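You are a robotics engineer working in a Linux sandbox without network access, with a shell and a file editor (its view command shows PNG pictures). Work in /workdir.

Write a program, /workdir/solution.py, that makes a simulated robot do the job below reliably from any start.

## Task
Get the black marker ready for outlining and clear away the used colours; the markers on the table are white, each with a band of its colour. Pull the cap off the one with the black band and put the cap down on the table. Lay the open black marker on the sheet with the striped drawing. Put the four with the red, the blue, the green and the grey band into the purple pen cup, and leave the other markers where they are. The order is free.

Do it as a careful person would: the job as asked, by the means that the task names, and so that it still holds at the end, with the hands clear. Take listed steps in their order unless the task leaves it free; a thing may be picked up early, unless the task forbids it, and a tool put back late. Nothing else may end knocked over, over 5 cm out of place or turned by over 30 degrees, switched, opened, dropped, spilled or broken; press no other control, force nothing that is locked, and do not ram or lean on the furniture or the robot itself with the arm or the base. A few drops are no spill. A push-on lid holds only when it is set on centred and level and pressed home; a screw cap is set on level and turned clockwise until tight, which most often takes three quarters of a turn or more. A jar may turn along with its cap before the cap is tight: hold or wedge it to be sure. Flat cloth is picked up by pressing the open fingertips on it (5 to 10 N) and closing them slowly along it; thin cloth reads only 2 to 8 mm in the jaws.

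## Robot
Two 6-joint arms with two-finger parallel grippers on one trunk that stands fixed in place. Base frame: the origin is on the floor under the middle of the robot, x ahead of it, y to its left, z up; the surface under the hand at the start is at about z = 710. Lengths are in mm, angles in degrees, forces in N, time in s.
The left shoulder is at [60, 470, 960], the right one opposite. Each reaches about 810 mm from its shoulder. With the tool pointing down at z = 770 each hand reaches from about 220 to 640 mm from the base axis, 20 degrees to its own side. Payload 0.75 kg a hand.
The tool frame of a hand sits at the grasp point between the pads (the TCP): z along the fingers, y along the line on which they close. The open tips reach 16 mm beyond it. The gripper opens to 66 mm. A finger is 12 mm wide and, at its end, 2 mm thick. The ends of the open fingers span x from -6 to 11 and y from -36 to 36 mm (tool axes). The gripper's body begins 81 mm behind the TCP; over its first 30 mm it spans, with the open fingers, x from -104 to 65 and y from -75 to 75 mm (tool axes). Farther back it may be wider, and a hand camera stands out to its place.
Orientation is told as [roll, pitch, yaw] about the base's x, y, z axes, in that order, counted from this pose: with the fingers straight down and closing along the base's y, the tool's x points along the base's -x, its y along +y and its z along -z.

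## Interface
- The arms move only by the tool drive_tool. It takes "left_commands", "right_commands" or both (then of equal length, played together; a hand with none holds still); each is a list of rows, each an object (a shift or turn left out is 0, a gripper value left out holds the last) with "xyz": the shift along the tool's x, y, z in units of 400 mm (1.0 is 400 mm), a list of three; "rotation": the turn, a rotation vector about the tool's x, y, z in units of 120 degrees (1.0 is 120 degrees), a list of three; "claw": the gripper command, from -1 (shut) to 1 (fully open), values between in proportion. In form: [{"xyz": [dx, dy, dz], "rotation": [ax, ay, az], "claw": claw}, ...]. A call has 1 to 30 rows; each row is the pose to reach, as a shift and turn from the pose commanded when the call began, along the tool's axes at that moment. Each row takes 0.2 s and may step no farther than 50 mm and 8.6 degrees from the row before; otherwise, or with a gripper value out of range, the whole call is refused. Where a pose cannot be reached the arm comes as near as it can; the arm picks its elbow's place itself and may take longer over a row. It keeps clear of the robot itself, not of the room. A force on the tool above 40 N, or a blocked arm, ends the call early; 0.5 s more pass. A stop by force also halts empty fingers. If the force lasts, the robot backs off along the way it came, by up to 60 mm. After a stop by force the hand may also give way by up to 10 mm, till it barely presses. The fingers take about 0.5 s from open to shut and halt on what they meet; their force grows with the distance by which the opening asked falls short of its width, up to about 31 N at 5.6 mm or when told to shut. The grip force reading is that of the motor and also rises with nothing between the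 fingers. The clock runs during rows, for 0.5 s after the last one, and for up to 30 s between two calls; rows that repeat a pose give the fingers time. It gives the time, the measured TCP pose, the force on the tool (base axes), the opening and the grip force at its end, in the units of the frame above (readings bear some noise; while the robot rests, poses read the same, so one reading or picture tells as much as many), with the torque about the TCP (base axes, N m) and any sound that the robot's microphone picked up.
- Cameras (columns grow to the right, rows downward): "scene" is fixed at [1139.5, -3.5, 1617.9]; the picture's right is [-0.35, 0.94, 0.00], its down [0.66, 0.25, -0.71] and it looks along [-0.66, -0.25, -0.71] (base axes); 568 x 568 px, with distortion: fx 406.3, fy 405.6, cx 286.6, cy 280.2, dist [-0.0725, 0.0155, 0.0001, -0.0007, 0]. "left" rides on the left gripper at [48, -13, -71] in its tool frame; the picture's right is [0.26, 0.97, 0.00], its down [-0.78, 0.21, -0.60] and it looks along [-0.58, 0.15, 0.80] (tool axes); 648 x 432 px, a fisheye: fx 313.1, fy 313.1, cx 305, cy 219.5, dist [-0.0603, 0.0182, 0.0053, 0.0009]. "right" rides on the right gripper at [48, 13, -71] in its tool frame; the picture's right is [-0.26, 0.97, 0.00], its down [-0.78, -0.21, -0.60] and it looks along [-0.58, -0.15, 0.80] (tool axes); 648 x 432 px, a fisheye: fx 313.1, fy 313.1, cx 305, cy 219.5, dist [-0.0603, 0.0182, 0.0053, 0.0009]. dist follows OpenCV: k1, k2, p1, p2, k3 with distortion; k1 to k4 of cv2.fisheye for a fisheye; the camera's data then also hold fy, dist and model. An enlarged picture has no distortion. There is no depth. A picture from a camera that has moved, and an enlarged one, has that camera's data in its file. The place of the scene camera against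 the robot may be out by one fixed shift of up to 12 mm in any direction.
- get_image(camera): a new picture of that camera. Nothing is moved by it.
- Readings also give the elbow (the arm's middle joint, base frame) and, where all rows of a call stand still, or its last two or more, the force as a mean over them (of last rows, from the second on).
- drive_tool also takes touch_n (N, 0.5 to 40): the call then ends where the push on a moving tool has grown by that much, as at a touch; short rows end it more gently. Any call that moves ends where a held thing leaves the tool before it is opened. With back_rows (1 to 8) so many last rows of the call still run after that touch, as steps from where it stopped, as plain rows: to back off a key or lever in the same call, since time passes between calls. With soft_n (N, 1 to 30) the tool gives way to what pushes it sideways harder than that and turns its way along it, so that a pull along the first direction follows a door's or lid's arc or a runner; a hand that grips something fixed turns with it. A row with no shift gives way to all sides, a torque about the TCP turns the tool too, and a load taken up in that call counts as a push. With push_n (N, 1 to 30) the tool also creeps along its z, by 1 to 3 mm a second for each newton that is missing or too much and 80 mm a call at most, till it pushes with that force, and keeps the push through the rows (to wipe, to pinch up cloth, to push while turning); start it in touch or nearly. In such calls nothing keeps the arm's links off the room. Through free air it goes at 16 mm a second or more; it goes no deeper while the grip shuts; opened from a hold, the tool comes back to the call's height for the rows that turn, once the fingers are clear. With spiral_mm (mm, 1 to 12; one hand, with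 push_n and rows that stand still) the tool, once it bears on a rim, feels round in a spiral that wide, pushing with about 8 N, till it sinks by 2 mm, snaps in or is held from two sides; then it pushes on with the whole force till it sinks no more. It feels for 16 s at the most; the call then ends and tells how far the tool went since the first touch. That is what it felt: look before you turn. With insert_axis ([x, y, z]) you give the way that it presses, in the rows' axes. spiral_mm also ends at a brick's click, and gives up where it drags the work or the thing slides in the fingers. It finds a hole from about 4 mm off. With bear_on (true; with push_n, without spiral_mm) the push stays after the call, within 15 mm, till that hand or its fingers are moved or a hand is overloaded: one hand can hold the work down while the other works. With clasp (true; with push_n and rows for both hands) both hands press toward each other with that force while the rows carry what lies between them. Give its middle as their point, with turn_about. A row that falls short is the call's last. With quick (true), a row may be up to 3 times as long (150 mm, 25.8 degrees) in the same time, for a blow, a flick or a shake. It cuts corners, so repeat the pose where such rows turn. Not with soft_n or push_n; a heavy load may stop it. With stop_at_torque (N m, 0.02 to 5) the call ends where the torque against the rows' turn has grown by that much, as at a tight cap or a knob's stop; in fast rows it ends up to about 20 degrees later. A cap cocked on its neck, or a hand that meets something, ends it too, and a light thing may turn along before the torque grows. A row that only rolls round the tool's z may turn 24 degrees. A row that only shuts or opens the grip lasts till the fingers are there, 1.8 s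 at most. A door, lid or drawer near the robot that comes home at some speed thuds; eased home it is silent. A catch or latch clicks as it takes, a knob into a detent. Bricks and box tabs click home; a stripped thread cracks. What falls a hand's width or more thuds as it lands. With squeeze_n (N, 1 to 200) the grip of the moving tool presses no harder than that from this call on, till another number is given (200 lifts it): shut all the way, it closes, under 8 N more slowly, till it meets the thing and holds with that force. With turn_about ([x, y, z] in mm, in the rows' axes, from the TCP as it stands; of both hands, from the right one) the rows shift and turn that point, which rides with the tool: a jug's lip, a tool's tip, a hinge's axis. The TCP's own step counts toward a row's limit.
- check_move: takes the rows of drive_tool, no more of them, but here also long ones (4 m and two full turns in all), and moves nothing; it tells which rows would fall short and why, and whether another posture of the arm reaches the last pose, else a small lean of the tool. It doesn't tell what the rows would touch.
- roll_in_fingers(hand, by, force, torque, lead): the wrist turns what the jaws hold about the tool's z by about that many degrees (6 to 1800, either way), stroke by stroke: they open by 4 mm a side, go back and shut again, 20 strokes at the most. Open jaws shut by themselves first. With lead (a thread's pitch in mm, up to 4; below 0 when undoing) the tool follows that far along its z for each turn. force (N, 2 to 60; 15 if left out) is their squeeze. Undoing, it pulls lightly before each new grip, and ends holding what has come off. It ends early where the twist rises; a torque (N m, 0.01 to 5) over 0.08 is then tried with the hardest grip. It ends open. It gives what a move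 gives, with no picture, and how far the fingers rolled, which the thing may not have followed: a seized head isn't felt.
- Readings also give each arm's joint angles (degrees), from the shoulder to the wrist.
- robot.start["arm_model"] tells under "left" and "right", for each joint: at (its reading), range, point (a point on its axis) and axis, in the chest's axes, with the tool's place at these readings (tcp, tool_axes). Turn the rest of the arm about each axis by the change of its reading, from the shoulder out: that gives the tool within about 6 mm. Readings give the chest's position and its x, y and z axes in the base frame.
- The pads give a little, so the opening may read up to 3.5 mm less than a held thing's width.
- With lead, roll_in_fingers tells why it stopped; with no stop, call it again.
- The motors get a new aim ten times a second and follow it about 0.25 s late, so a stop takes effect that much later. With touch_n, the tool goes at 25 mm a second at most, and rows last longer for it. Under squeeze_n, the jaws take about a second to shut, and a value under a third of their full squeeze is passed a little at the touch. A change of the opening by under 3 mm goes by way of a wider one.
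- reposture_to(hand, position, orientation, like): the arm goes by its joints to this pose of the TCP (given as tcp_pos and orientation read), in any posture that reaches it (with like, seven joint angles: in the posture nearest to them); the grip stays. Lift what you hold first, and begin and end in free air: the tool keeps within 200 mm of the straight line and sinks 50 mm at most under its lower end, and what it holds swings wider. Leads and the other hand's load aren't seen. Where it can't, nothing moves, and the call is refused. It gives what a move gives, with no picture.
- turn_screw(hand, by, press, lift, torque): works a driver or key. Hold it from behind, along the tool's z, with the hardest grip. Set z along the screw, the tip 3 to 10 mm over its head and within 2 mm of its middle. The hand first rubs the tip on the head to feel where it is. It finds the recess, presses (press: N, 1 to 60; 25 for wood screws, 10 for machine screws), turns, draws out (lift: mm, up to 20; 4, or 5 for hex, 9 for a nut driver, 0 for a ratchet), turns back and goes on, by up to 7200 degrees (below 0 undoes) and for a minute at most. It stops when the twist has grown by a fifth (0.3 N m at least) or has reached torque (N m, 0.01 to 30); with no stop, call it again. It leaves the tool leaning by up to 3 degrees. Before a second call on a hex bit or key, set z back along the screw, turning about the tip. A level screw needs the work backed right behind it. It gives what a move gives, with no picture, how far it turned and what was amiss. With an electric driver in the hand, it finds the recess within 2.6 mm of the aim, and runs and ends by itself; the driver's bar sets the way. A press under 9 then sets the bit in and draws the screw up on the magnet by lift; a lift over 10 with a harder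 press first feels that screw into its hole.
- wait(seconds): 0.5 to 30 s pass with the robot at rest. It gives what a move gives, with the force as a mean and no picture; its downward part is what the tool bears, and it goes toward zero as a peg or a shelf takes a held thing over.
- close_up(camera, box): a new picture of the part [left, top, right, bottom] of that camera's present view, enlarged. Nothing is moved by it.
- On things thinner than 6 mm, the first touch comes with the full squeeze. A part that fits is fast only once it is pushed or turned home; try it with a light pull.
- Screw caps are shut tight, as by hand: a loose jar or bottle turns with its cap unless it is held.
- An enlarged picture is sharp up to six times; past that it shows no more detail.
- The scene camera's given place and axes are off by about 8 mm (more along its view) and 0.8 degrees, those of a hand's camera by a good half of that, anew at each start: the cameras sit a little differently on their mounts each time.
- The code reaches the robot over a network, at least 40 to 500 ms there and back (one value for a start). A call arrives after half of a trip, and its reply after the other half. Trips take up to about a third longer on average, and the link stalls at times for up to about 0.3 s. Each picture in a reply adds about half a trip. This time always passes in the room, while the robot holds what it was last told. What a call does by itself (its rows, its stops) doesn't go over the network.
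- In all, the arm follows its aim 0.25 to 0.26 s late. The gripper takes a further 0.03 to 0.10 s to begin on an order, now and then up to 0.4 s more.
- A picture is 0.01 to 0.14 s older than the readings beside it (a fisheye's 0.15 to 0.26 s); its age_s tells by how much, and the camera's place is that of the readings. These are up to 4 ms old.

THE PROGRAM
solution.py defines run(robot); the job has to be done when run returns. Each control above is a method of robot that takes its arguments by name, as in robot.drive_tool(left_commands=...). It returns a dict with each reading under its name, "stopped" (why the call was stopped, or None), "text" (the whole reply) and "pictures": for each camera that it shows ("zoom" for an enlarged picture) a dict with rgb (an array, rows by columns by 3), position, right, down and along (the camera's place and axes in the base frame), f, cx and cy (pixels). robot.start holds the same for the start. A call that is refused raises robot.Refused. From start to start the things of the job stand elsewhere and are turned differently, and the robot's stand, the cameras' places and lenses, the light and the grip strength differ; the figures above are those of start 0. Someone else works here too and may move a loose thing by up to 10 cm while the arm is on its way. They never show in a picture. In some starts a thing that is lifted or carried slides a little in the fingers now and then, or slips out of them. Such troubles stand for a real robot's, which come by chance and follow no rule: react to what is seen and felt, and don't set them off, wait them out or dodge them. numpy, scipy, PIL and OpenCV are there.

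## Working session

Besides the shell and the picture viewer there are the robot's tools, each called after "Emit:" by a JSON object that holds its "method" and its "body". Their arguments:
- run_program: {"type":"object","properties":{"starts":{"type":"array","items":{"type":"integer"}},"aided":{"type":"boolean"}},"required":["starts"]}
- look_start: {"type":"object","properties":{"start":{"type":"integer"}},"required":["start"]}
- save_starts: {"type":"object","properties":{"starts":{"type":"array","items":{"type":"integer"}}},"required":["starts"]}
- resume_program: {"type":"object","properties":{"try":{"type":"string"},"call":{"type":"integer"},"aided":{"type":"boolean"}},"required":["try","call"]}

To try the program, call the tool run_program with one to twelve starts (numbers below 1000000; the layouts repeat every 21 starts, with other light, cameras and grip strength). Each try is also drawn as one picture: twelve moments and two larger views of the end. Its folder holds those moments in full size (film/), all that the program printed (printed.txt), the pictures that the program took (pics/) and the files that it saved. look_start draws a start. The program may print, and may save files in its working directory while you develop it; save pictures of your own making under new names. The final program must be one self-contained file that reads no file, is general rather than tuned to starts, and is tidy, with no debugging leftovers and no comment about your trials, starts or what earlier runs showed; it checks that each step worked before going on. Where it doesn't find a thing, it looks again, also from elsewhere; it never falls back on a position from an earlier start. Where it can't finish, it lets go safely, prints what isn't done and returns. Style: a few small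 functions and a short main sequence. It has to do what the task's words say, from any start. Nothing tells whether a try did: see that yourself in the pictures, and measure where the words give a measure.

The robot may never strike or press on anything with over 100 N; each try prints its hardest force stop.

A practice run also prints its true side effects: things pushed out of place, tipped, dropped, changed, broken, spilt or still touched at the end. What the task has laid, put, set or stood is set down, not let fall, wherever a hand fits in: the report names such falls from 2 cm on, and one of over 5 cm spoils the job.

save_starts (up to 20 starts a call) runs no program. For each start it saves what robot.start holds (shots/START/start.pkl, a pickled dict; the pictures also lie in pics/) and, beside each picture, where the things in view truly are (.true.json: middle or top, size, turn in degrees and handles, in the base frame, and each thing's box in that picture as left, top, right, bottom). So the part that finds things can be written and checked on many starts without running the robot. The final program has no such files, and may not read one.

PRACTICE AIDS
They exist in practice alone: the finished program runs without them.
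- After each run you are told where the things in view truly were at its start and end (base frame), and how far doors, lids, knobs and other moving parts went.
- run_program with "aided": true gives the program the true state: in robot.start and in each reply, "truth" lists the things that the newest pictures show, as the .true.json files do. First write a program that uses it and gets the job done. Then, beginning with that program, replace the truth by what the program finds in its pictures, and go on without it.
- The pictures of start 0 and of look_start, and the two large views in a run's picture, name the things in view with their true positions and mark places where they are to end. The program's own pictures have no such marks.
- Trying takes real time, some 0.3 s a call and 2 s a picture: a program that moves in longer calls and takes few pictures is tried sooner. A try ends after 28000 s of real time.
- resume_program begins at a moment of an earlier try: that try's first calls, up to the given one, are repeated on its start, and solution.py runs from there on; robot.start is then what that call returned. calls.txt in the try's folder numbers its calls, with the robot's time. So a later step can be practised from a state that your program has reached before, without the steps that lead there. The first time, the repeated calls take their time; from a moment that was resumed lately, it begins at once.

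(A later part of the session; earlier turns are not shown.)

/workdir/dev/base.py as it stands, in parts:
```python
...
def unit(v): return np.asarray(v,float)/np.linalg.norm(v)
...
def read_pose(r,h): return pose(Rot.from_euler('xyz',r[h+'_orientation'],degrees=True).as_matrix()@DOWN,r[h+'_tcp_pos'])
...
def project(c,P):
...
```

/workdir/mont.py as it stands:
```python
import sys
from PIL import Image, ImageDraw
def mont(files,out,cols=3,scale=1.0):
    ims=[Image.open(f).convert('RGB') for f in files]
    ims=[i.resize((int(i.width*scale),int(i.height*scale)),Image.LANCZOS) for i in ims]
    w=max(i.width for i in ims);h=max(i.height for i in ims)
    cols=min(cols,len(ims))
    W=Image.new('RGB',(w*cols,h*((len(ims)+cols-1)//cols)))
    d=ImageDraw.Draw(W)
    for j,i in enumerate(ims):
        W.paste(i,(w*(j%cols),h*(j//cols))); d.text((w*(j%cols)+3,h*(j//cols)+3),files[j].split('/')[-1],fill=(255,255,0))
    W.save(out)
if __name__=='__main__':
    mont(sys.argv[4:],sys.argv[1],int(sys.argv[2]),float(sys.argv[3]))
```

Emit:
{"method": "run_program", "body": {"starts": [0,3,6], "aided": true}}

```text
start 0: the program ran to its end; ended at 89 s after 68 calls; force stops 0; side effects: none; picture: runs/004_start0/film.png
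truly, at the start (base frame, mm): black marker middle [517.0, -237.0, 716.0], turned -88.0 degrees; white table top [440.0, -355.0, 710.0], turned -90.0 degrees; striped drawing middle [352.0, -327.0, 711.0], its own corners [[240.0, -184.0, 710.0], [255.0, -479.0, 719.0], [463.0, -467.0, 726.0], [438.0, -181.0, 730.0]], 100% lying open; red marker middle [296.0, -61.0, 716.0], turned -177.0 degrees; pen cup middle [418.0, 108.0, 759.0], turned -1.0 degrees; grey marker middle [518.0, -34.0, 716.0], turned 79.0 degrees; cornflower blue marker middle [540.0, -130.0, 716.0], turned -26.0 degrees; emerald green marker middle [308.0, 184.0, 716.0], turned -44.0 degrees; red marker cap middle [348.0, -45.0, 716.0], turned -154.0 degrees; emerald green marker cap middle [306.0, 238.0, 716.0], turned -22.0 degrees; mauve marker cap middle [413.0, -155.0, 716.0], turned 87.0 degrees; peach marker cap middle [436.0, -142.0, 716.0], turned 103.0 degrees; rose pink marker cap middle [453.0, -161.0, 716.0], turned 101.0 degrees; peach marker middle [425.0, -89.0, 716.0], turned 101.0 degrees; mauve marker middle [400.0, -101.0, 716.0], turned 86.0 degrees; rose pink marker middle [442.0, -107.0, 716.0], turned 103.0 degrees
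truly, at the end (base frame, mm): black marker middle [517.0, -237.0, 716.0], turned -88.0 degrees; white table top [440.0, -355.0, 710.0], turned -90.0 degrees; striped drawing middle [352.0, -327.0, 711.0], its own corners [[240.0, -184.0, 710.0], [255.0, -479.0, 719.0], [463.0, -467.0, 726.0], [438.0, -181.0, 730.0]], 100% lying open; red marker middle [296.0, -61.0, 716.0], turned -177.0 degrees; pen cup middle [418.0, 108.0, 759.0], turned -1.0 degrees; grey marker middle [518.0, -34.0, 716.0], turned 79.0 degrees; cornflower blue marker middle [540.0, -130.0, 716.0], turned -26.0 degrees; emerald green marker middle [308.0, 184.0, 716.0], turned -44.0 degrees; emerald green marker cap middle [306.0, 238.0, 716.0], turned -22.0 degrees
right [ 320. -231.  950.] [-2.8 -6.8  3.8] [ 1.   1.5 -1.3] [-0.1, -0.2, 30.2] [42.7, 2.9, 0.0, 108.3, -0.1, 68.7, 12.5] None
right [ 320. -231.  950.] [ 1.   2.4 -1.4] [ 1.3  1.  -0.9] [0.0, 25.0, 30.1] [40.2, 18.8, 0.0, 89.6, 4.3, 96.2, 9.5] None
right [ 400. -181.  900.] [ 1.3 -1.   4.1] [ 0.2 -0.2 -1.7] [0.1, 0.0, 0.0] [40.3, 22.4, 0.0, 90.4, 0.1, 67.1, 40.2] None
right [ 400. -181.  900.] [-2.2  1.2 -2.9] [-1.5 -0.3 -1.3] [0.4, 0.2, 90.1] [40.4, 22.5, 0.0, 90.3, 0.0, 67.7, -49.7] None
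right [ 400. -181.  900.] [ 0.8 -0.2 -1. ] [ 0.3 -0.5 -2.4] [-0.1, 0.0, -60.2] [40.3, 22.5, 0.0, 90.4, 0.1, 67.1, 100.4] None
right [ 380. -161.  860.] [ 0.6  1.1 -5.7] [-2.1  0.3 -1.9] [0.2, -29.8, 45.2] [43.8, 13.3, 0.0, 120.3, 2.9, 16.7, -4.0] None
right [ 340. -191.  860.] [ 3.3 -2.5 12.2] [-2.3  1.5 -1. ] [-0.1, 0.2, 44.9] [45.3, 17.7, 0.0, 106.6, -0.1, 56.0, 0.4] None
right [ 420. -191.  850.] [-2.9 -1.5  0.6] [2.1 0.2 0.8] [0.1, -15.3, 19.6] [39.9, 21.1, 0.0, 104.6, -7.9, 40.1, 25.6] None
right [ 320. -231.  950.] [  4.6   3.  -12.9] [-1.4 -0.4  2.4] [0.0, -0.1, 30.1] [42.7, 2.1, 0.0, 108.4, 0.0, 69.4, 12.5] None
right [ 250. -331. 1000.] [-0.3  0.7  0.5] [-1.6 -1.   1. ] [0.2, 10.1, 30.0] [35.3, -15.7, 0.0, 118.7, 1.1, 87.1, 5.1] None
left [320.  29. 950.] [-0.8  2.6 -1.1] [-0.2 -2.3  1.9] [0.0, 0.1, -30.3] [59.6, 33.5, 0.0, 61.4, 0.1, 85.2, 29.3] None
left [320.  29. 950.] [ 0.  -0.9 -0.5] [-1.6  2.5 -5. ] [0.0, 24.2, -29.8] [55.5, 60.0, 0.0, 16.6, 12.5, 124.8, 30.8] None
left [400. -21. 900.] [-54.3  36.1  31.6] [-44.9  29.7  24.7] [1.5, 12.7, -15.1] [54.9, 62.3, 0.0, 13.7, 7.6, 114.7, 42.1] None
left [400. -21. 900.] [-40.2  29.1  20.7] [-35.8  28.   18.3] [-0.1, 10.0, -31.7] [55.2, 63.5, 0.0, 12.1, 4.5, 113.5, 25.0] None
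left [400. -21. 900.] [-10.4   8.3   3.6] [-7.3  6.8  2.8] [0.7, 1.6, 45.3] [54.9, 63.8, 0.0, 14.0, 1.7, 102.6, 100.5] None
left [380. -41. 860.] [ -3.3   2.2 -21.6] [-1.  -0.7  0. ] [0.0, -30.1, -45.4] [60.5, 38.4, 0.0, 76.2, -12.6, 36.9, 23.3] None
left [340. -11. 860.] [ 1.5 -1.1 20.9] [ 2.  -1.1 -0.5] [0.1, 0.3, -45.0] [59.7, 48.7, 0.0, 51.7, 0.0, 80.0, 14.6] None
left [420. -11. 850.] [-2.4  0.3  0.3] [ 0.1  0.8 -1.6] [0.0, -14.9, -19.9] [56.0, 49.2, 0.0, 54.1, -9.6, 64.9, 39.3] None
left [320.  29. 950.] [  5.9  -0.1 -14.1] [-1.6 -0.1 -1.4] [0.3, 0.5, -30.2] [59.6, 33.4, 0.0, 62.2, 0.0, 85.0, 29.4] None
left [ 250.  129. 1000.] [-0.5 -3.7  2.6] [-2.5  1.6  0.6] [0.0, 10.0, -30.2] [58.6, 12.1, 0.0, 86.2, 4.8, 90.5, 28.1] None

start 3: the program ran to its end; ended at 96 s after 68 calls; force stops 0; side effects: none; picture: runs/004_start3/film.png
truly, at the start (base frame, mm): black marker middle [517.0, -137.0, 716.0], turned -88.0 degrees; white table top [440.0, -255.0, 710.0], turned -90.0 degrees; striped drawing middle [352.0, -227.0, 711.0], its own corners [[240.0, -84.0, 710.0], [255.0, -379.0, 719.0], [463.0, -367.0, 726.0], [438.0, -81.0, 730.0]], 100% lying open; red marker middle [296.0, 39.0, 716.0], turned -177.0 degrees; pen cup middle [411.0, 197.0, 759.0], turned 140.0 degrees; grey marker middle [518.0, 66.0, 716.0], turned 79.0 degrees; cornflower blue marker middle [540.0, -30.0, 716.0], turned -26.0 degrees; emerald green marker middle [308.0, 284.0, 716.0], turned -44.0 degrees; mauve marker cap middle [413.0, -55.0, 716.0], turned 87.0 degrees; peach marker cap middle [436.0, -42.0, 716.0], turned 103.0 degrees; rose pink marker cap middle [453.0, -61.0, 716.0], turned 101.0 degrees; mauve marker middle [400.0, -1.0, 716.0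], turned 86.0 degrees; rose pink marker middle [442.0, -7.0, 716.0], turned 103.0 degrees; peach marker middle [425.0, 11.0, 716.0], turned 101.0 degrees; red marker cap middle [348.0, 55.0, 716.0], turned -154.0 degrees; cornflower blue marker cap middle [488.0, -12.0, 716.0], turned -16.0 degrees
truly, at the end (base frame, mm): black marker middle [517.0, -137.0, 716.0], turned -88.0 degrees; white table top [440.0, -255.0, 710.0], turned -90.0 degrees; striped drawing middle [352.0, -227.0, 711.0], its own corners [[240.0, -84.0, 710.0], [255.0, -379.0, 719.0], [463.0, -367.0, 726.0], [438.0, -81.0, 730.0]], 100% lying open; red marker middle [296.0, 39.0, 716.0], turned -177.0 degrees; pen cup middle [411.0, 197.0, 759.0], turned 140.0 degrees; grey marker middle [518.0, 66.0, 716.0], turned 79.0 degrees; cornflower blue marker middle [540.0, -30.0, 716.0], turned -26.0 degrees; emerald green marker middle [308.0, 284.0, 716.0], turned -44.0 degrees; emerald green marker cap middle [306.0, 338.0, 716.0], turned -22.0 degrees
right [ 320. -131.  950.] [-0.4 -6.9  1.2] [ 0.7  1.3 -0.5] [-0.2, -0.1, 30.0] [52.6, 16.1, 0.0, 89.9, -0.2, 74.1, 22.6] None
right [ 320. -131.  950.] [ 0.4  2.  -0.9] [ 0.5  1.4 -0.4] [0.1, 24.9, 30.3] [48.9, 32.5, 0.0, 67.1, 8.1, 104.0, 19.0] None
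right [400. -81. 900.] [ 0.1 -0.6  2.3] [ 0.8 -0.9  0.3] [-0.1, -0.3, -0.2] [48.8, 35.8, 0.0, 67.3, -0.2, 76.7, 49.0] None
right [400. -81. 900.] [-1.1 -0.5 -2.2] [ 0.1 -0.1 -2. ] [0.1, 0.3, 90.1] [48.9, 36.3, 0.0, 67.0, -0.2, 77.0, -41.2] None
right [400. -81. 900.] [ 0.6  1.8 -0.5] [ 0.   0.1 -2.4] [-0.3, -0.3, -60.2] [48.9, 36.4, 0.0, 66.8, -0.1, 77.1, 109.1] None
right [380. -61. 860.] [-1.5 -0.6 -9.6] [-0.3 -1.1 -0.5] [0.1, -30.0, 45.2] [53.5, 24.1, 0.0, 102.0, -9.8, 24.5, 16.1] None
right [340. -91. 860.] [ 2.2  0.9 14.1] [-0.2 -0.6  2.2] [0.4, -0.1, 45.3] [53.3, 29.5, 0.0, 86.1, 0.4, 64.3, 7.8] None
right [420. -91. 850.] [-4.5  0.2 -2.8] [ 1.  -0.3 -1.8] [-0.1, -14.9, 19.8] [49.2, 32.7, 0.0, 84.9, -9.6, 49.9, 34.7] None
right [ 320. -131.  950.] [  4.1   2.8 -13.6] [-1.3 -2.3  1. ] [-0.1, 0.2, 30.2] [52.5, 15.4, 0.0, 90.6, 0.0, 74.3, 22.2] None
right [ 250. -231. 1000.] [0.9 1.9 3.8] [-1.3 -0.9  2.1] [0.0, 10.0, 30.2] [49.5, -3.1, 0.0, 105.4, 3.3, 87.2, 18.8] None
left [320. 129. 950.] [ 2.8  5.9 -0.6] [ 0.2 -0.8  0.3] [0.5, 0.1, -30.3] [52.9, 16.4, 0.0, 89.2, -0.4, 74.7, 22.6] None
left [320. 129. 950.] [-1.1 -1.7 -0.8] [ 1.1 -0.2  0.2] [-0.2, 25.3, -29.9] [48.8, 33.0, 0.0, 66.3, 8.5, 104.6, 19.3] None
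left [400.  79. 900.] [0.8 0.1 1.9] [ 0.6  0.  -2. ] [0.4, -0.1, 0.3] [49.0, 36.7, 0.0, 66.3, -0.3, 77.2, 49.4] None
left [400.  79. 900.] [-1.8 -0.2 -5.1] [-2.   0.2 -4.8] [-0.3, 0.6, -90.4] [49.2, 36.7, 0.0, 66.8, -0.2, 77.1, -41.2] None
left [400.  79. 900.] [ 0.7  1.2 -2.6] [ 0.6  0.8 -2.2] [0.4, 0.0, 60.3] [48.8, 36.7, 0.0, 66.4, 0.2, 77.3, 109.0] None
left [380.  59. 860.] [ 0.6 -2.8 -1.4] [-0.3  0.4 -0.5] [-0.1, -30.2, -45.0] [53.7, 24.4, 0.0, 101.6, -10.3, 24.5, 16.9] None
left [340.  89. 860.] [ 0.8  0.3 15.1] [-0.1 -0.1 -0.5] [-0.2, 0.2, -44.9] [53.6, 30.3, 0.0, 85.2, 0.2, 64.6, 8.5] None
left [420.  89. 850.] [-3.9 -1.  -1.4] [ 1.7 -0.8 -0.6] [-0.2, -15.4, -19.5] [49.4, 32.8, 0.0, 84.5, -9.7, 49.6, 35.3] None
left [320. 129. 950.] [ 7.3  0.4 -9.6] [-2.6  1.1 -0.1] [-0.1, 0.3, -30.3] [52.8, 15.8, 0.0, 90.3, 0.2, 74.2, 22.4] None
left [ 250.  229. 1000.] [ 1.2 -5.8  3.6] [-1.5  2.2 -0.3] [-0.2, 10.4, -30.0] [49.4, -2.7, 0.0, 105.5, 3.6, 87.0, 18.8] None

start 6: the program ran to its end; ended at 85 s after 68 calls; force stops 0; side effects: none; picture: runs/004_start6/film.png
truly, at the start (base frame, mm): black marker middle [517.0, -237.0, 716.0], turned -88.0 degrees; white table top [440.0, -355.0, 710.0], turned -90.0 degrees; striped drawing middle [352.0, -327.0, 711.0], its own corners [[240.0, -184.0, 710.0], [255.0, -479.0, 719.0], [463.0, -467.0, 726.0], [438.0, -181.0, 730.0]], 100% lying open; red marker middle [296.0, -61.0, 716.0], turned -177.0 degrees; pen cup middle [394.0, 103.0, 759.0], turned 179.0 degrees; grey marker middle [518.0, -34.0, 716.0], turned 79.0 degrees; cornflower blue marker middle [540.0, -130.0, 716.0], turned -26.0 degrees; emerald green marker middle [308.0, 184.0, 716.0], turned -44.0 degrees; emerald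 green marker cap middle [306.0, 238.0, 716.0], turned -22.0 degrees; red marker cap middle [348.0, -45.0, 716.0], turned -154.0 degrees; mauve marker cap middle [413.0, -155.0, 716.0], turned 87.0 degrees; peach marker cap middle [436.0, -142.0, 716.0], turned 103.0 degrees; rose pink marker cap middle [453.0, -161.0, 716.0], turned 101.0 degrees; peach marker middle [425.0, -89.0, 716.0], turned 101.0 degrees; mauve marker middle [400.0, -101.0, 716.0], turned 86.0 degrees; rose pink marker middle [442.0, -107.0, 716.0], turned 103.0 degrees
truly, at the end (base frame, mm): black marker middle [517.0, -237.0, 716.0], turned -88.0 degrees; white table top [440.0, -355.0, 710.0], turned -90.0 degrees; striped drawing middle [352.0, -327.0, 711.0], its own corners [[240.0, -184.0, 710.0], [255.0, -479.0, 719.0], [463.0, -467.0, 726.0], [438.0, -181.0, 730.0]], 100% lying open; red marker middle [296.0, -61.0, 716.0], turned -177.0 degrees; pen cup middle [394.0, 103.0, 759.0], turned 179.0 degrees; grey marker middle [518.0, -34.0, 716.0], turned 79.0 degrees; cornflower blue marker middle [540.0, -130.0, 716.0], turned -26.0 degrees; emerald green marker middle [308.0, 184.0, 716.0], turned -44.0 degrees; emerald green marker cap middle [306.0, 238.0, 716.0], turned -22.0 degrees
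right [ 320. -231.  950.] [-5.5 -6.1  2.4] [ 2.1  2.4 -0.6] [0.2, -0.1, 30.2] [42.6, 3.1, 0.0, 107.9, 0.2, 68.9, 12.3] None
right [ 320. -231.  950.] [1.9 2.8 0.9] [2.8 1.5 0.6] [0.4, 24.8, 30.0] [39.9, 18.8, 0.0, 89.2, 4.6, 96.4, 9.5] None
right [ 400. -181.  900.] [-0.4 -3.1  0.3] [ 0.3  0.2 -2.2] [0.2, 0.0, -0.1] [40.3, 22.5, 0.0, 90.4, 0.2, 67.0, 40.2] None
right [ 400. -181.  900.] [-0.7 -0.4 -4.2] [-1.9 -1.4 -2.9] [0.4, 0.4, 90.2] [40.4, 22.5, 0.0, 90.5, -0.1, 67.6, -49.8] None
right [ 400. -181.  900.] [0.5 1.  0. ] [0.6 0.9 0.1] [0.0, -0.1, -60.1] [40.5, 22.5, 0.0, 89.9, -0.1, 67.6, 100.6] None
right [ 380. -161.  860.] [-1.5  0.6 -4.4] [-0.2  0.6 -1.2] [0.1, -30.0, 45.2] [43.7, 13.4, 0.0, 120.0, 3.2, 16.7, -4.5] None
right [ 340. -191.  860.] [ 1.9 -2.2 10.4] [ 0.5 -0.7  0. ] [0.0, 0.1, 44.9] [44.7, 17.6, 0.0, 106.6, 0.1, 56.0, -0.3] None
right [ 420. -191.  850.] [-4.1  1.4  0. ] [1.8 0.1 0.7] [-0.2, -15.3, 19.8] [40.0, 21.1, 0.0, 104.6, -8.3, 40.3, 25.8] None
right [ 320. -231.  950.] [  5.3   2.3 -10.1] [-1.6  0.8  0.9] [-0.1, 0.2, 30.0] [42.8, 2.5, 0.0, 108.2, 0.0, 69.5, 12.8] None
right [ 250. -331. 1000.] [-2.1 -1.3  5. ] [-2.2 -2.9  4.4] [0.1, 9.3, 29.9] [35.1, -16.7, 0.0, 118.8, 0.9, 87.2, 5.1] None
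left [320.  29. 950.] [-0.2  3.4  0.3] [-1.6 -1.  -0.5] [0.0, 0.1, -30.4] [59.7, 33.1, 0.0, 62.5, 0.0, 84.5, 29.3] None
left [320.  29. 950.] [ 0.3 -1.4 -0.8] [-1.4  2.1 -2.8] [-0.2, 24.0, -30.2] [55.5, 61.0, 0.0, 14.1, 12.6, 126.0, 30.9] None
left [400. -21. 900.] [-36.2  27.6  22.4] [-23.   18.7  15. ] [0.9, 6.3, -8.1] [54.7, 63.2, 0.0, 13.1, 4.2, 108.7, 47.7] None
left [400. -21. 900.] [-21.5  18.7  10.5] [-19.5  18.2   9.1] [-0.2, 5.5, -24.9] [54.9, 63.7, 0.0, 13.2, 3.1, 107.8, 30.8] None
left [400. -21. 900.] [-11.2  11.2 -10.9] [-8.3  9.2 -7.4] [1.7, 1.6, 33.3] [54.9, 64.1, 0.0, 15.3, 1.6, 102.3, 88.5] None
left [380. -41. 860.] [-2.1  2.1 -8. ] [-0.6  0.2 -0.8] [-0.2, -30.1, -45.1] [60.4, 38.3, 0.0, 76.6, -12.4, 36.5, 23.3] None
left [340. -11. 860.] [ 1.4 -1.4 21.8] [-0.5 -1.5  0.1] [-0.2, 0.1, -45.1] [59.8, 48.1, 0.0, 52.7, 0.2, 79.3, 14.7] None
left [420. -11. 850.] [-2.9  0.9 -0.4] [ 2.  -1.5 -0.1] [-0.2, -15.2, -19.7] [56.0, 49.6, 0.0, 53.1, -9.6, 65.1, 39.4] None
left [320.  29. 950.] [  3.1   1.1 -20.3] [-1.7  5.4 -3.3] [0.6, 0.9, -29.9] [59.4, 32.7, 0.0, 63.8, -0.1, 84.6, 29.4] None
left [ 250.  129. 1000.] [-0.6 -6.6  7.2] [-1.1  2.1  0.1] [-0.1, 10.2, -29.9] [58.3, 12.3, 0.0, 86.1, 4.9, 90.6, 28.1] None
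```

```bash
cd /workdir; ls runs/004_start3/ runs/004_start3/pics | head -20; python3 mont.py /tmp/a.png 4 0.75 $(ls runs/004_start3/pics/*.png | tail -n +4)
```

```text
runs/004_start3/:
calls.txt
film
film.png
log.pkl
pics
printed.txt
solution.py

runs/004_start3/pics:
000_left.json
000_left.png
000_right.json
000_right.png
000_scene.json
000_scene.png
004_scene.json
004_scene.png
005_zoom.json
005_zoom.png
```

View /tmp/a.png

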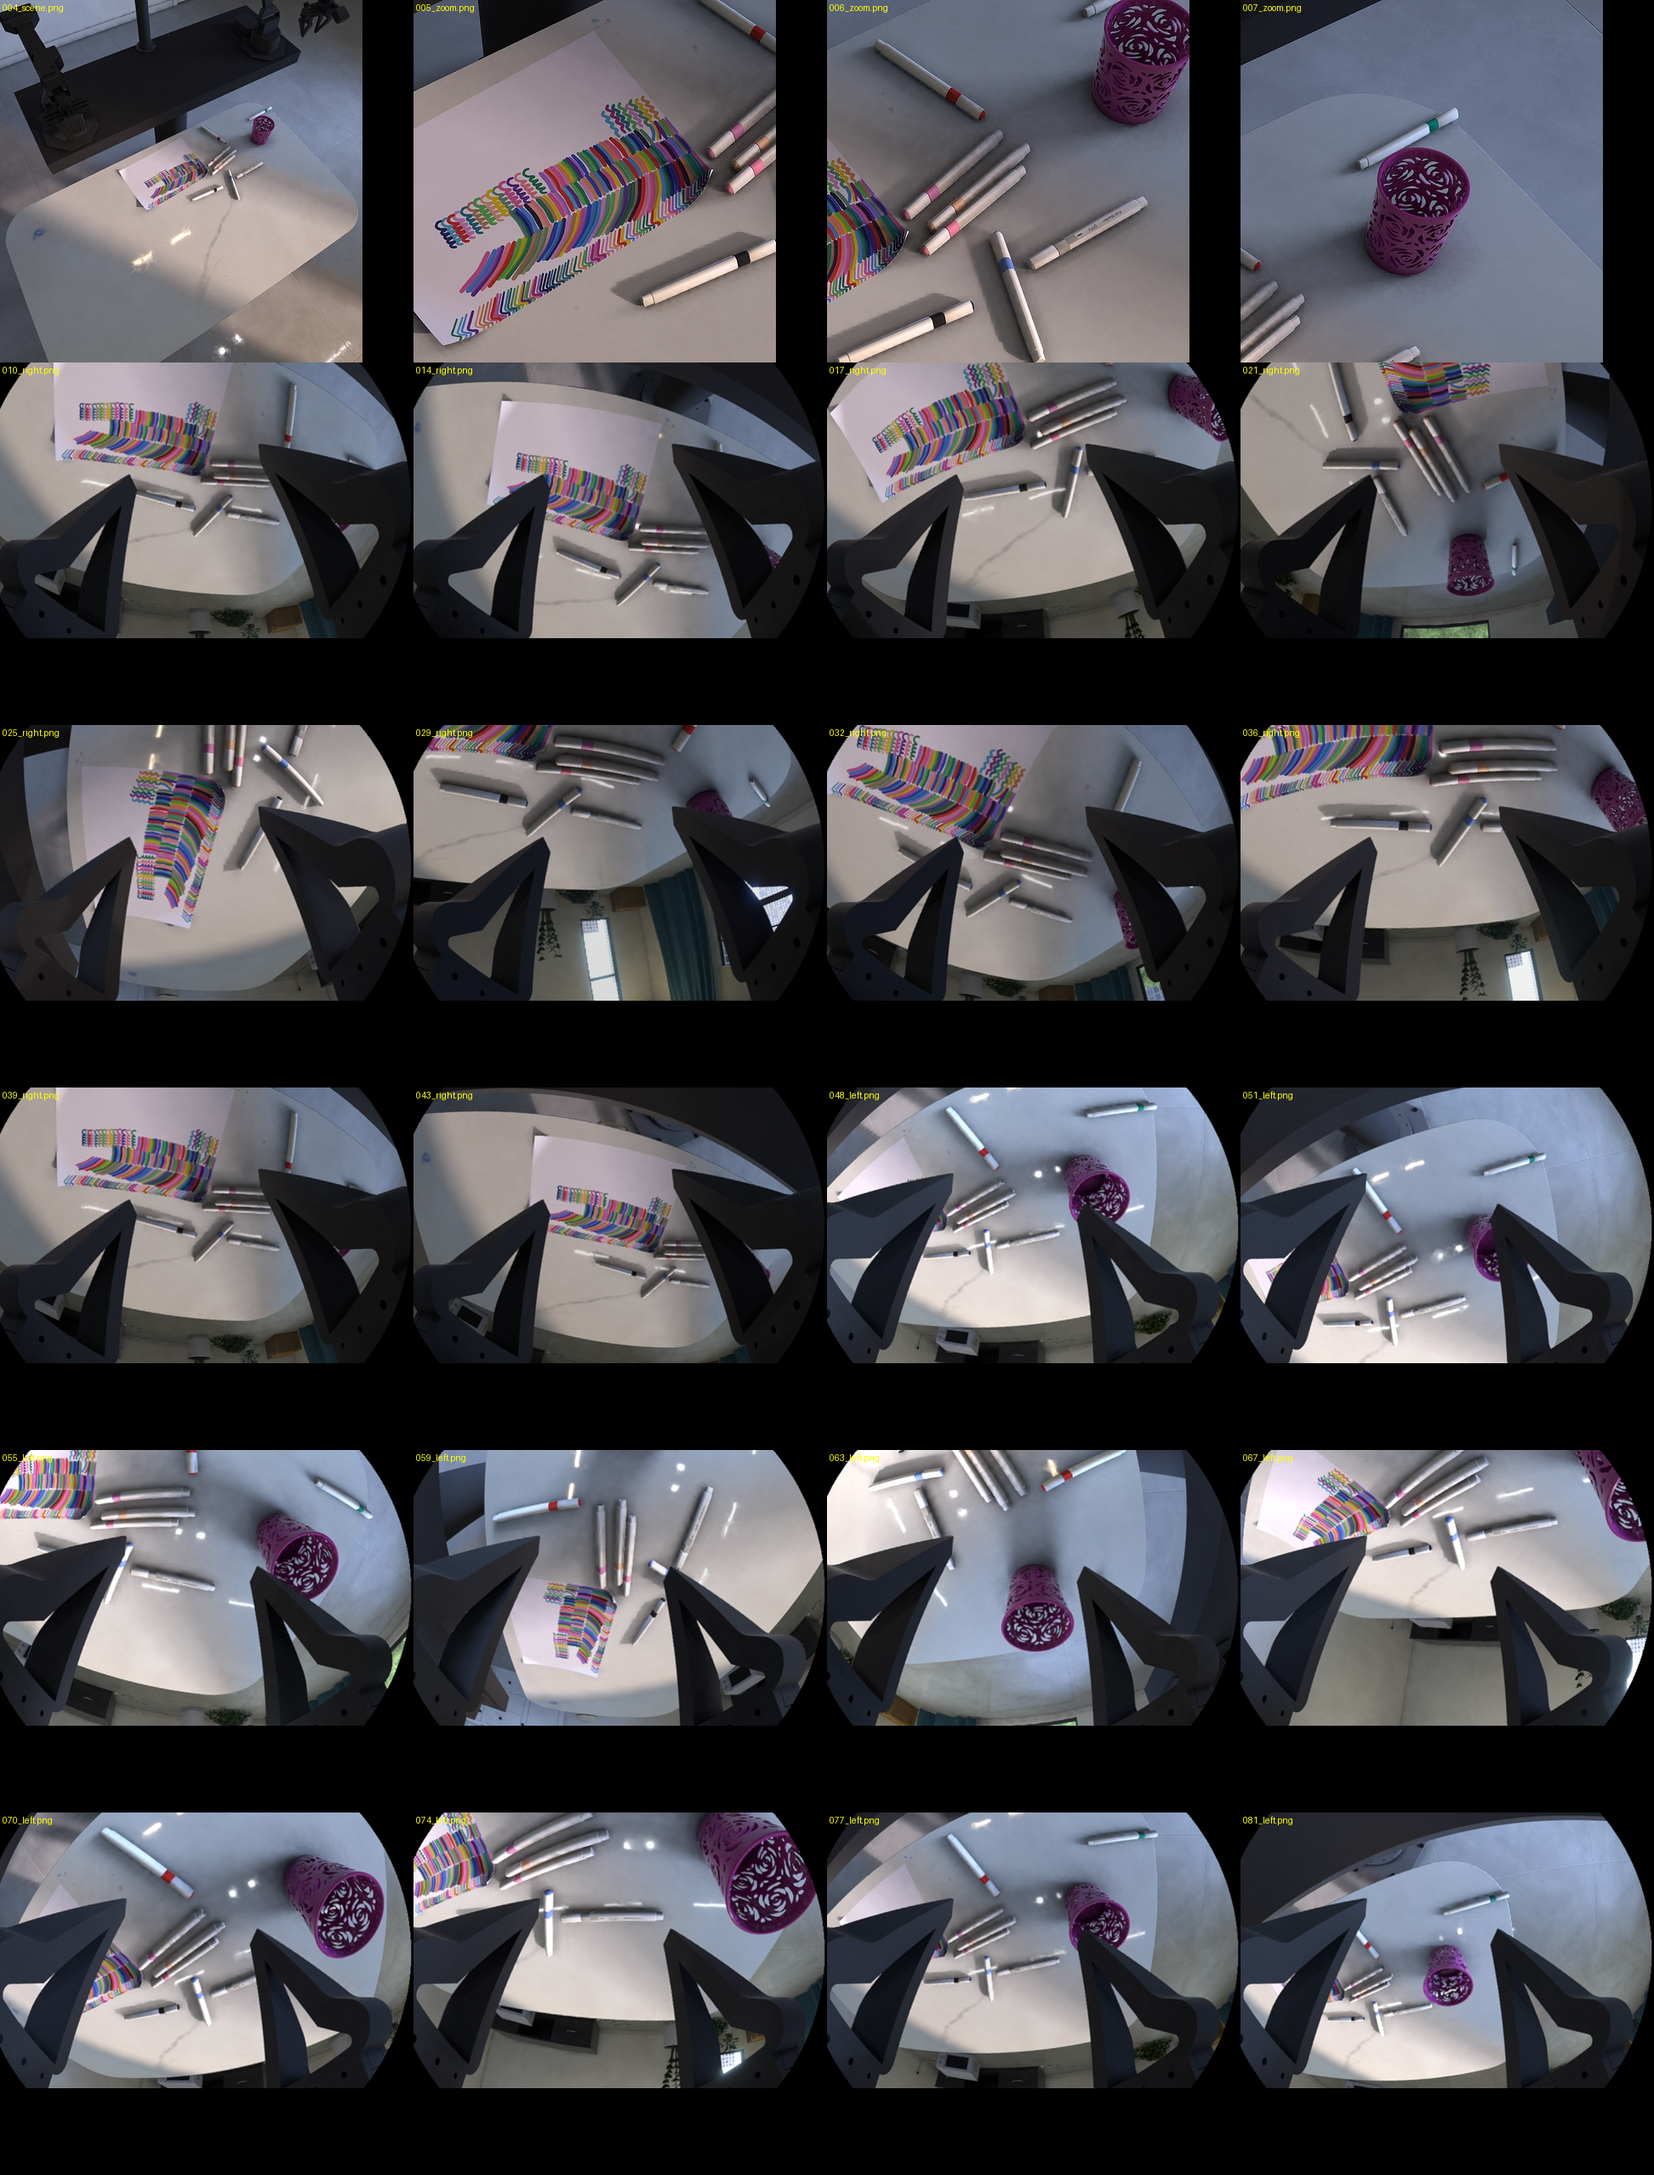

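```bash
cd /workdir; cat > dev/a1.py <<'E'
import sys; sys.path.insert(0,'/workdir/dev')
from base import *
from scipy.optimize import least_squares
def top(c,x0,y0,x1,y1,z,s=1.5):
    X,Y=np.meshgrid(np.arange(x0,x1,1/s),np.arange(y0,y1,1/s))
    P=np.stack([X,Y,np.full_like(X,z)],-1);uv=project(c,P).astype(np.float32)
    im=cv2.remap(c['rgb'],uv[...,0],uv[...,1],cv2.INTER_LINEAR)
    return im,uv
if __name__=='__main__':
  out=[]
  for d in ['004_start0','004_start3','004_start6']:
    log=pickle.load(open(f'runs/{d}/log.pkl','rb'))
    tr={}
    for k,r,p in log:
        for t in r.get('truth',[]): tr[t['name']]=t
    M=np.zeros((1200,675,3),np.uint8)
    for k,r,p in log:
        if k=='zoom_scene':
            im,uv=top(p['zoom'],200,-450,650,350,716); ok=(uv.min(-1)>1)&(uv.max(-1)<566); M[ok]=im[ok]
    for n,t in tr.items():
        if 'cap' in n and n[:-4] in tr:
            a=np.array(t['centre'][:2]);c=np.array(tr[n[:-4]]['centre'][:2]);u=unit(a-c)
            for s in(-64,26,39,69):
                cv2.circle(M,tuple(np.int32((c+s*u-[200,-450])*1.5)),2,(255,255,0),-1)
    out.append(M)
  cv2.imwrite('/tmp/a.png',np.hstack(out)[...,::-1])
E
python3 dev/a1.py
```

```text
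(no output)
```

View /tmp/a.png

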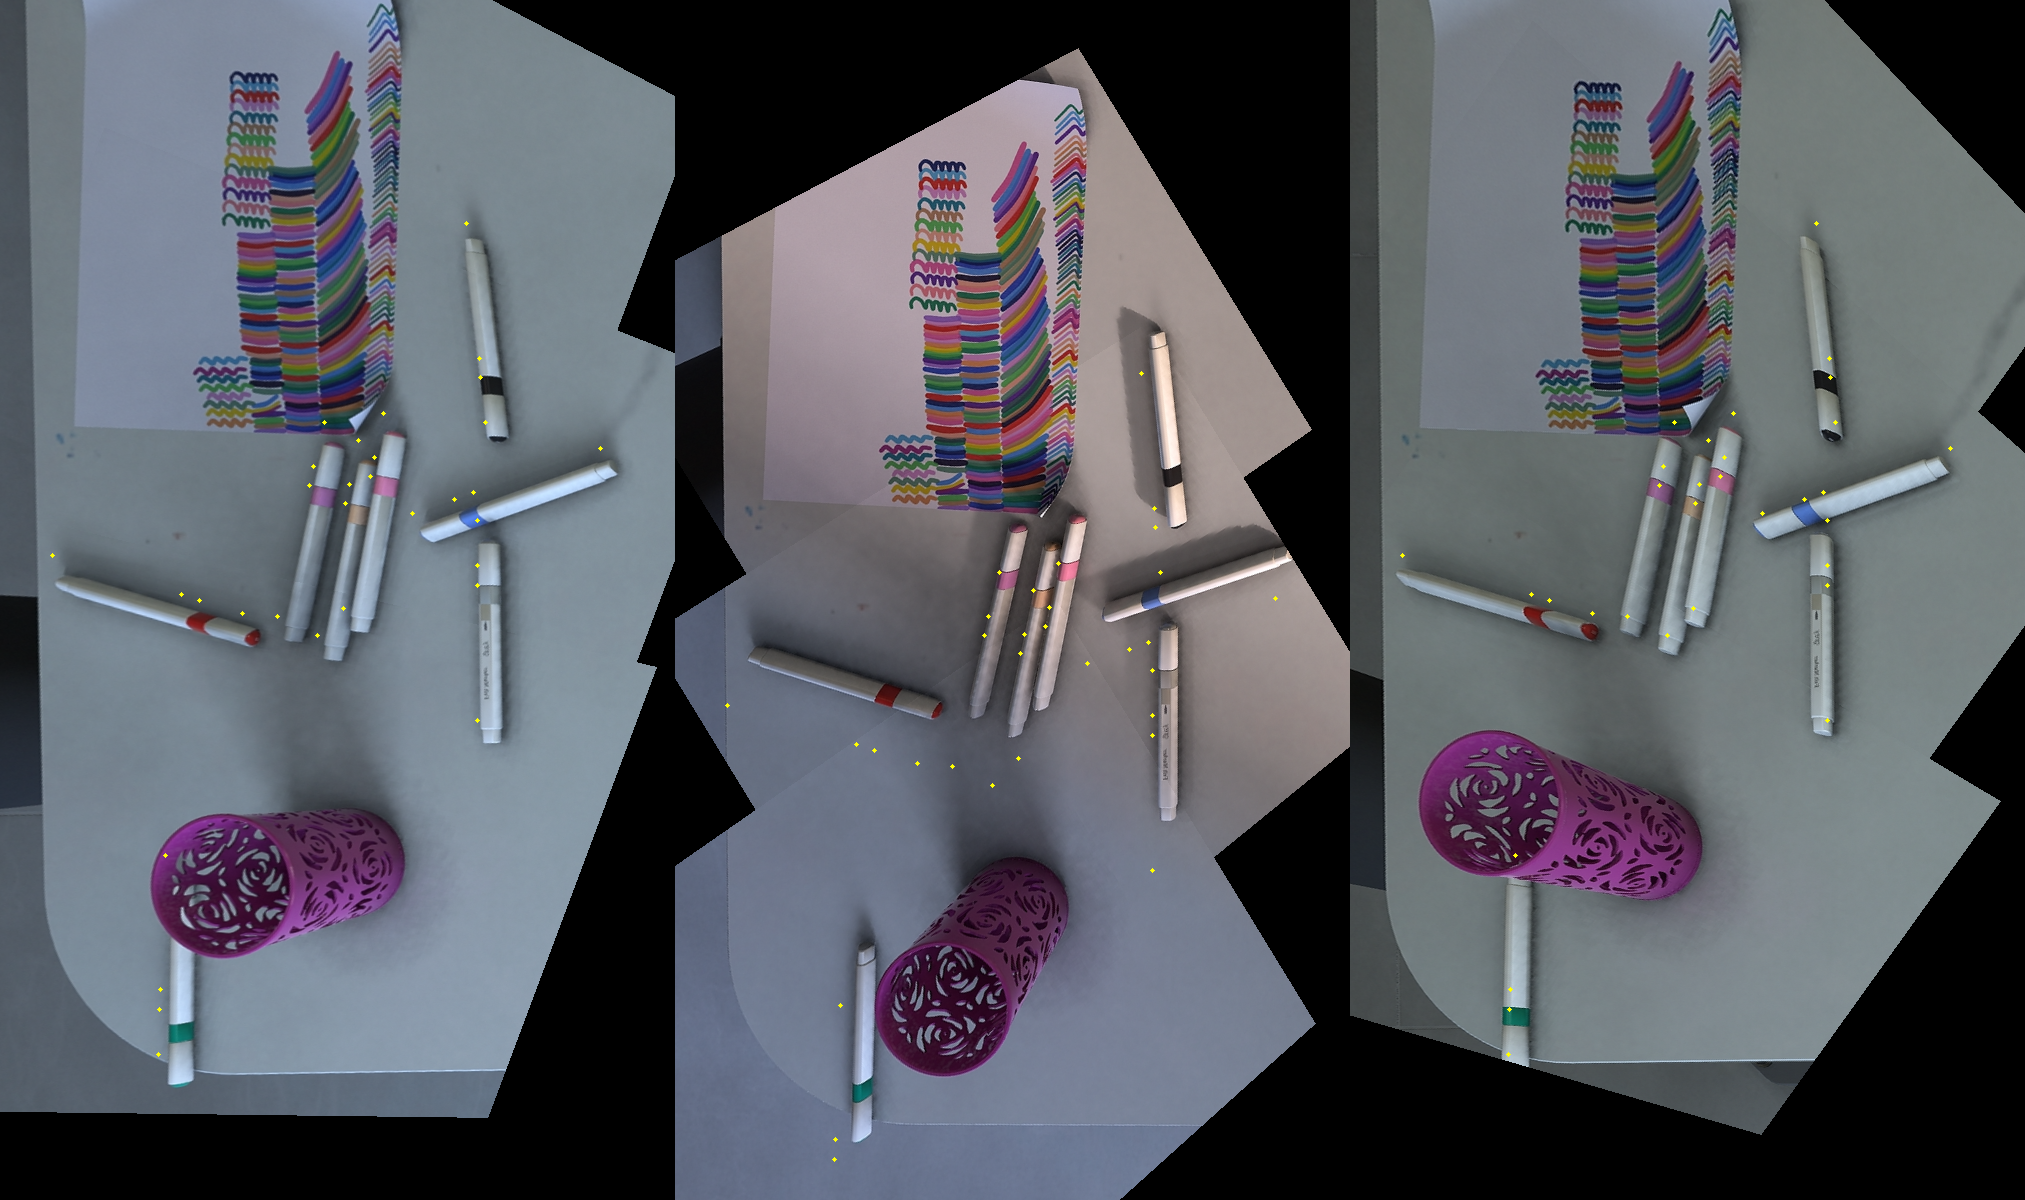

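```bash
cd /workdir; cat > dev/a2.py <<'E'
import sys; sys.path.insert(0,'/workdir/dev')
from a1 import *
np.set_printoptions(suppress=True,precision=1,linewidth=160)
def adj(c,x):
    R=Rot.from_rotvec(x[3:6],degrees=True).as_matrix();d=dict(c)
    d['position']=c['position']+x[:3]
    for k in('right','down','along'): d[k]=R@c[k]
    return d
# band centres read off the mosaics (px)
hand={'004_start0':{'black':(491,385),'cornflower blue':(471,518),'red':(201,624),'emerald green':(181,1032),'mauve':(324,496),'rose pink':(386,486),'grey':(490,593)},
'004_start3':{'black':(1172-675,475),'cornflower blue':(1152-675,597),'red':(888-675,695),'emerald green':(863-675,1090),'mauve':(1009-675,580),'rose pink':(1069-675,571),'grey':(1169-675,679)},
'004_start6':{'black':(1825-1350,382),'cornflower blue':(1806-1350,512),'red':(1538-1350,615),'emerald green':(1516-1350,1016),'mauve':(1660-1350,490),'rose pink':(1723-1350,478),'grey':(1823-1350,586)}}
CAP={'black':(5,54),'cornflower blue':(-52,18),'red':(52,16),'emerald green':(-2,54),'mauve':(13,-54),'rose pink':(11,-54),'grey':(0,-54)}
res=[]
for d in hand:
    log=pickle.load(open(f'runs/{d}/log.pkl','rb'))
    tr={}
    for k,r,p in log:
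        for t in r.get('truth',[]): tr[t['name']]=t
    zs=[p['zoom'] for k,r,p in log if k=='zoom_scene']
    P=np.array([np.r_[np.array(tr[n+' marker']['centre'][:2])+33*unit(CAP[n]),716] for n in hand[d]])
    Q=np.array([np.r_[np.array(v)/1.5+[200,-450],716] for v in hand[d].values()])
    s=least_squares(lambda x:np.r_[(project(adj(zs[0],x),P)-project(zs[0],Q)).ravel(),x[:3]/8,x[3:]/.6],np.zeros(6))
    print(d,'scene',s.x,np.abs(s.fun[:14]).max())
    M=np.zeros((1275,675,3),np.uint8);Z=712
    for z in zs:
        im,uv=top(adj(z,s.x),200,-450,650,400,Z); ok=(uv.min(-1)>1)&(uv.max(-1)<566); M[ok]=im[ok]
    sift=cv2.SIFT_create(contrastThreshold=.01)
    k0,d0=sift.detectAndCompute(M,None)
    for k,r,p in log:
        if k!='pic' or 'scene' in p: continue
        h=list(p)[0];c=p[h];x=np.zeros(6)
        for it in range(2):
            im,uv=top(adj(c,x),200,-450,650,400,Z)
            k1,d1=sift.detectAndCompute(im,None)
            m=[a for a,b in cv2.BFMatcher().knnMatch(d1,d0,k=2) if a.distance<.85*b.distance]
            A=np.array([k1[a.queryIdx].pt for a in m]);B=np.array([k0[a.trainIdx].pt for a in m])
            ok=np.linalg.norm(A-B,axis=1)<(90,10)[it];A,B=A[ok],B[ok]
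            if len(A)<12: break
            H,inl=cv2.findHomography(A,B,cv2.RANSAC,2.5);inl=inl.ravel()>0;A,B=A[inl],B[inl]
            W=lambda a:np.c_[a/1.5+[200,-450],np.full(len(a),Z)]
            pa=project(adj(c,x),W(A));pb=np.c_[W(B)[:,:2],np.full(len(B),711)]
            f=least_squares(lambda x:np.r_[(project(adj(c,x),pb)-pa).ravel(),x[:3]/30,x[3:]/10],x,loss='soft_l1');x=f.x
        if len(A)<25: continue
        T=read_pose(r,h);R=Rot.from_rotvec(x[3:],degrees=True).as_matrix()
        dt=c['position']+x[:3]+R@(T[:3,3]-c['position'])-T[:3,3]
        print(h,T[:3,3].round(),np.round(r[h+'_orientation']),len(A),'dtcp',dt,'drot',x[3:],'tool',T[:3,:3].T@x[3:],'rms%.2f'%np.std(f.fun))
E
python3 dev/a2.py
```

```text
004_start0 scene [-11.   -1.7 -16.9  -0.    0.5   1.1] 4.147752326143177
right [ 321. -230.  949.] [-0. -0. 30.] 226 dtcp [-0.   5.8 -1.8] drot [ 1.3 -0.4 -2.5] tool [-0.9 -1.   2.5] rms0.34
right [ 321. -230.  949.] [ 0. 25. 30.] 169 dtcp [-0.4  3.9 -4. ] drot [ 1.1 -0.5 -2.2] tool [-1.5 -1.   1.7] rms0.38
right [ 400. -181.  898.] [0. 0. 0.] 294 dtcp [ 4.8  2.6 -1.4] drot [ 1.3  0.2 -2.5] tool [-1.3  0.2  2.5] rms0.34
right [ 398. -181.  899.] [ 0.  0. 90.] 140 dtcp [-1.9  6.5 -2.6] drot [ 1.2  0.5 -2.3] tool [-0.5 -1.2  2.2] rms0.31
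right [ 400. -182.  898.] [ -0.   0. -60.] 233 dtcp [ 4.3 -1.6 -2.2] drot [ 0.8  0.4 -2.4] tool [-0.   0.9  2.4] rms0.35
right [ 378. -161.  858.] [  0. -30.  45.] 88 dtcp [3.  2.9 2.7] drot [ 1.8  0.4 -2.5] tool [-0.1 -1.   3. ] rms0.30
right [ 338. -190.  859.] [-0.  0. 45.] 420 dtcp [ 0.5  5.3 -1.9] drot [ 1.3 -0.1 -2.7] tool [-0.9 -1.   2.7] rms0.32
right [ 422. -191.  851.] [  0. -15.  20.] 211 dtcp [ 3.6  3.4 -0. ] drot [ 1.5 -0.  -2.7] tool [-0.7 -0.6  2.9] rms0.34
right [ 319. -231.  952.] [ 0. -0. 30.] 215 dtcp [-0.2  5.5 -1.5] drot [ 1.4 -0.4 -2.4] tool [-1.  -1.1  2.4] rms0.35
right [ 248. -332. 1001.] [ 0. 10. 30.] 113 dtcp [-2.1  4.8 -4.2] drot [ 1.5 -0.9 -2.1] tool [-1.2 -1.5  1.9] rms0.33
left [379. -42. 860.] [  0. -30. -45.] 62 dtcp [-3.5 -6.1  7.2] drot [ 0.8 -1.1 -2.9] tool [ 0.3 -0.2  3.2] rms0.33
left [420. -10. 848.] [  0. -15. -20.] 95 dtcp [ 1.3 -8.   6.8] drot [ 0.7 -0.3 -3.3] tool [ 0.1 -0.   3.4] rms0.33
004_start3 scene [ 7.  10.2  5.7  0.7  0.7 -0.1] 5.2831141360011316
right [ 321. -130.  950.] [-0. -0. 30.] 166 dtcp [-3.1  5.   2.4] drot [ 1.5 -2.4 -0.8] tool [-0.1 -2.8  0.8] rms0.34
right [ 320. -130.  950.] [ 0. 25. 30.] 129 dtcp [-2.6  3.7 -2. ] drot [ 0.9 -2.7 -0.7] tool [ 0.2 -2.8  0.9] rms0.37
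right [401. -82. 900.] [-0. -0. -0.] 200 dtcp [-2.5  4.3  2.8] drot [ 0.9 -2.3 -0.8] tool [-0.9 -2.2  0.8] rms0.43
right [400. -81. 898.] [ 0.  0. 90.] 90 dtcp [-0.1 12.4  1.8] drot [ 0.4 -1.1 -0.7] tool [ 1.1 -0.4  0.7] rms0.51
right [400. -81. 898.] [ -0.  -0. -60.] 173 dtcp [-3.9  1.6  3.4] drot [ 1.1 -1.5 -0.7] tool [-1.8  0.2  0.7] rms0.37
right [380. -62. 860.] [  0. -30.  45.] 45 dtcp [-5.   6.5  7.4] drot [ 2.1 -1.3 -0.3] tool [-0.4 -2.4  0.5] rms0.37
right [340. -92. 862.] [ 0. -0. 45.] 278 dtcp [-3.6  6.8  2.3] drot [ 1.6 -2.5 -0.7] tool [ 0.7 -2.9  0.7] rms0.36
right [421. -91. 848.] [ -0. -15.  20.] 127 dtcp [-3.   6.1  4.6] drot [ 1.6 -2.  -0.5] tool [-0.7 -2.4  0.7] rms0.34
right [ 319. -133.  951.] [-0.  0. 30.] 171 dtcp [-3.4  5.5  2.1] drot [ 1.4 -2.6 -0.8] tool [ 0.1 -2.9  0.8] rms0.32
right [ 249. -232. 1002.] [ 0. 10. 30.] 91 dtcp [-3.6  6.7 -1.1] drot [ 0.7 -2.9 -0.9] tool [ 0.7 -2.9  1.1] rms0.33
left [401.  79. 898.] [ 0. -0.  0.] 78 dtcp [-2.4 -2.9  0.9] drot [-2.7  0.3 -1.7] tool [2.7 0.3 1.7] rms0.37
left [398.  79. 895.] [ -0.   1. -90.] 55 dtcp [-1.6 -6.8  0.2] drot [-3.2  0.  -1.4] tool [-0.  -3.2  1.5] rms0.34
left [380.  59. 860.] [ -0. -30. -45.] 81 dtcp [ 2.4 -1.7  4.8] drot [-1.5 -0.6 -0.6] tool [ 0.8 -1.5  0.2] rms0.39
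left [422.  88. 849.] [ -0. -15. -20.] 85 dtcp [-0.1 -1.8  3.3] drot [-1.6  0.1 -1.3] tool [ 1.8 -0.5  0.8] rms0.36
004_start6 scene [ 4.3 -5.3 -1.   0.2  0.3  0.5] 4.708018166385898
right [ 322. -229.  949.] [ 0. -0. 30.] 152 dtcp [1.1 8.9 2.9] drot [ 0.4 -2.   3. ] tool [ 0.7 -1.9 -3. ] rms0.34
right [ 323. -230.  951.] [ 0. 25. 30.] 124 dtcp [ 4.1  8.7 -0.1] drot [ 1.5 -1.1  2.8] tool [ 0.5 -1.7 -2.9] rms0.33
right [ 400. -181.  898.] [ 0.  0. -0.] 229 dtcp [2.3 7.4 3.9] drot [ 0.2 -2.   3.1] tool [-0.2 -2.  -3.1] rms0.36
right [ 398. -182.  897.] [ 0.  0. 90.] 106 dtcp [-2.6  4.   4.8] drot [ 1.7 -1.9  2.8] tool [ 1.9 -1.6 -2.8] rms0.37
right [ 401. -180.  900.] [  0.  -0. -60.] 124 dtcp [2.4 3.  4.7] drot [ 0.4 -1.9  3.1] tool [-1.8 -0.6 -3.1] rms0.39
right [ 380. -160.  859.] [  0. -30.  45.] 40 dtcp [-3.9  6.5  5.2] drot [-0.7 -3.5  2.3] tool [ 1.5 -1.9 -3.5] rms0.27
right [ 340. -192.  860.] [ 0.  0. 45.] 271 dtcp [0.7 9.  4.2] drot [ 0.5 -1.8  3.1] tool [ 0.9 -1.6 -3.1] rms0.38
right [ 422. -191.  851.] [ -0. -15.  20.] 127 dtcp [-1.   8.2  6. ] drot [-0.4 -2.2  3.1] tool [ 0.2 -2.  -3.3] rms0.37
right [ 318. -230.  951.] [-0.  0. 30.] 152 dtcp [2.  9.4 2.9] drot [ 0.3 -1.7  3. ] tool [ 0.6 -1.6 -3. ] rms0.33
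right [ 248. -334. 1004.] [ 0.  9. 30.] 76 dtcp [ 2.8 12.3 -0.1] drot [ 0.2 -1.8  2.8] tool [ 1.2 -1.6 -2.7] rms0.34
left [377.  -2. 915.] [ 1.  6. -8.] 53 dtcp [ 2.9  0.8 -6.4] drot [-0.7 -0.5 -0.6] tool [ 0.5 -0.6  0.7] rms0.44
left [380.  -3. 909.] [ -0.   6. -25.] 28 dtcp [ 0.7 -0.1 -3.6] drot [-0.4 -1.  -0.2] tool [-0.1 -1.   0.2] rms0.22
left [379. -41. 859.] [ -0. -30. -45.] 42 dtcp [ 0.4 -1.4  1. ] drot [-0.  -0.9 -0.6] tool [-0.2 -0.6  0.9] rms0.37
left [422. -12. 850.] [ -0. -15. -20.] 51 dtcp [ 2.  -0.2  0.9] drot [ 0.1 -0.7 -0.8] tool [-0.1 -0.7  0.9] rms0.32
```

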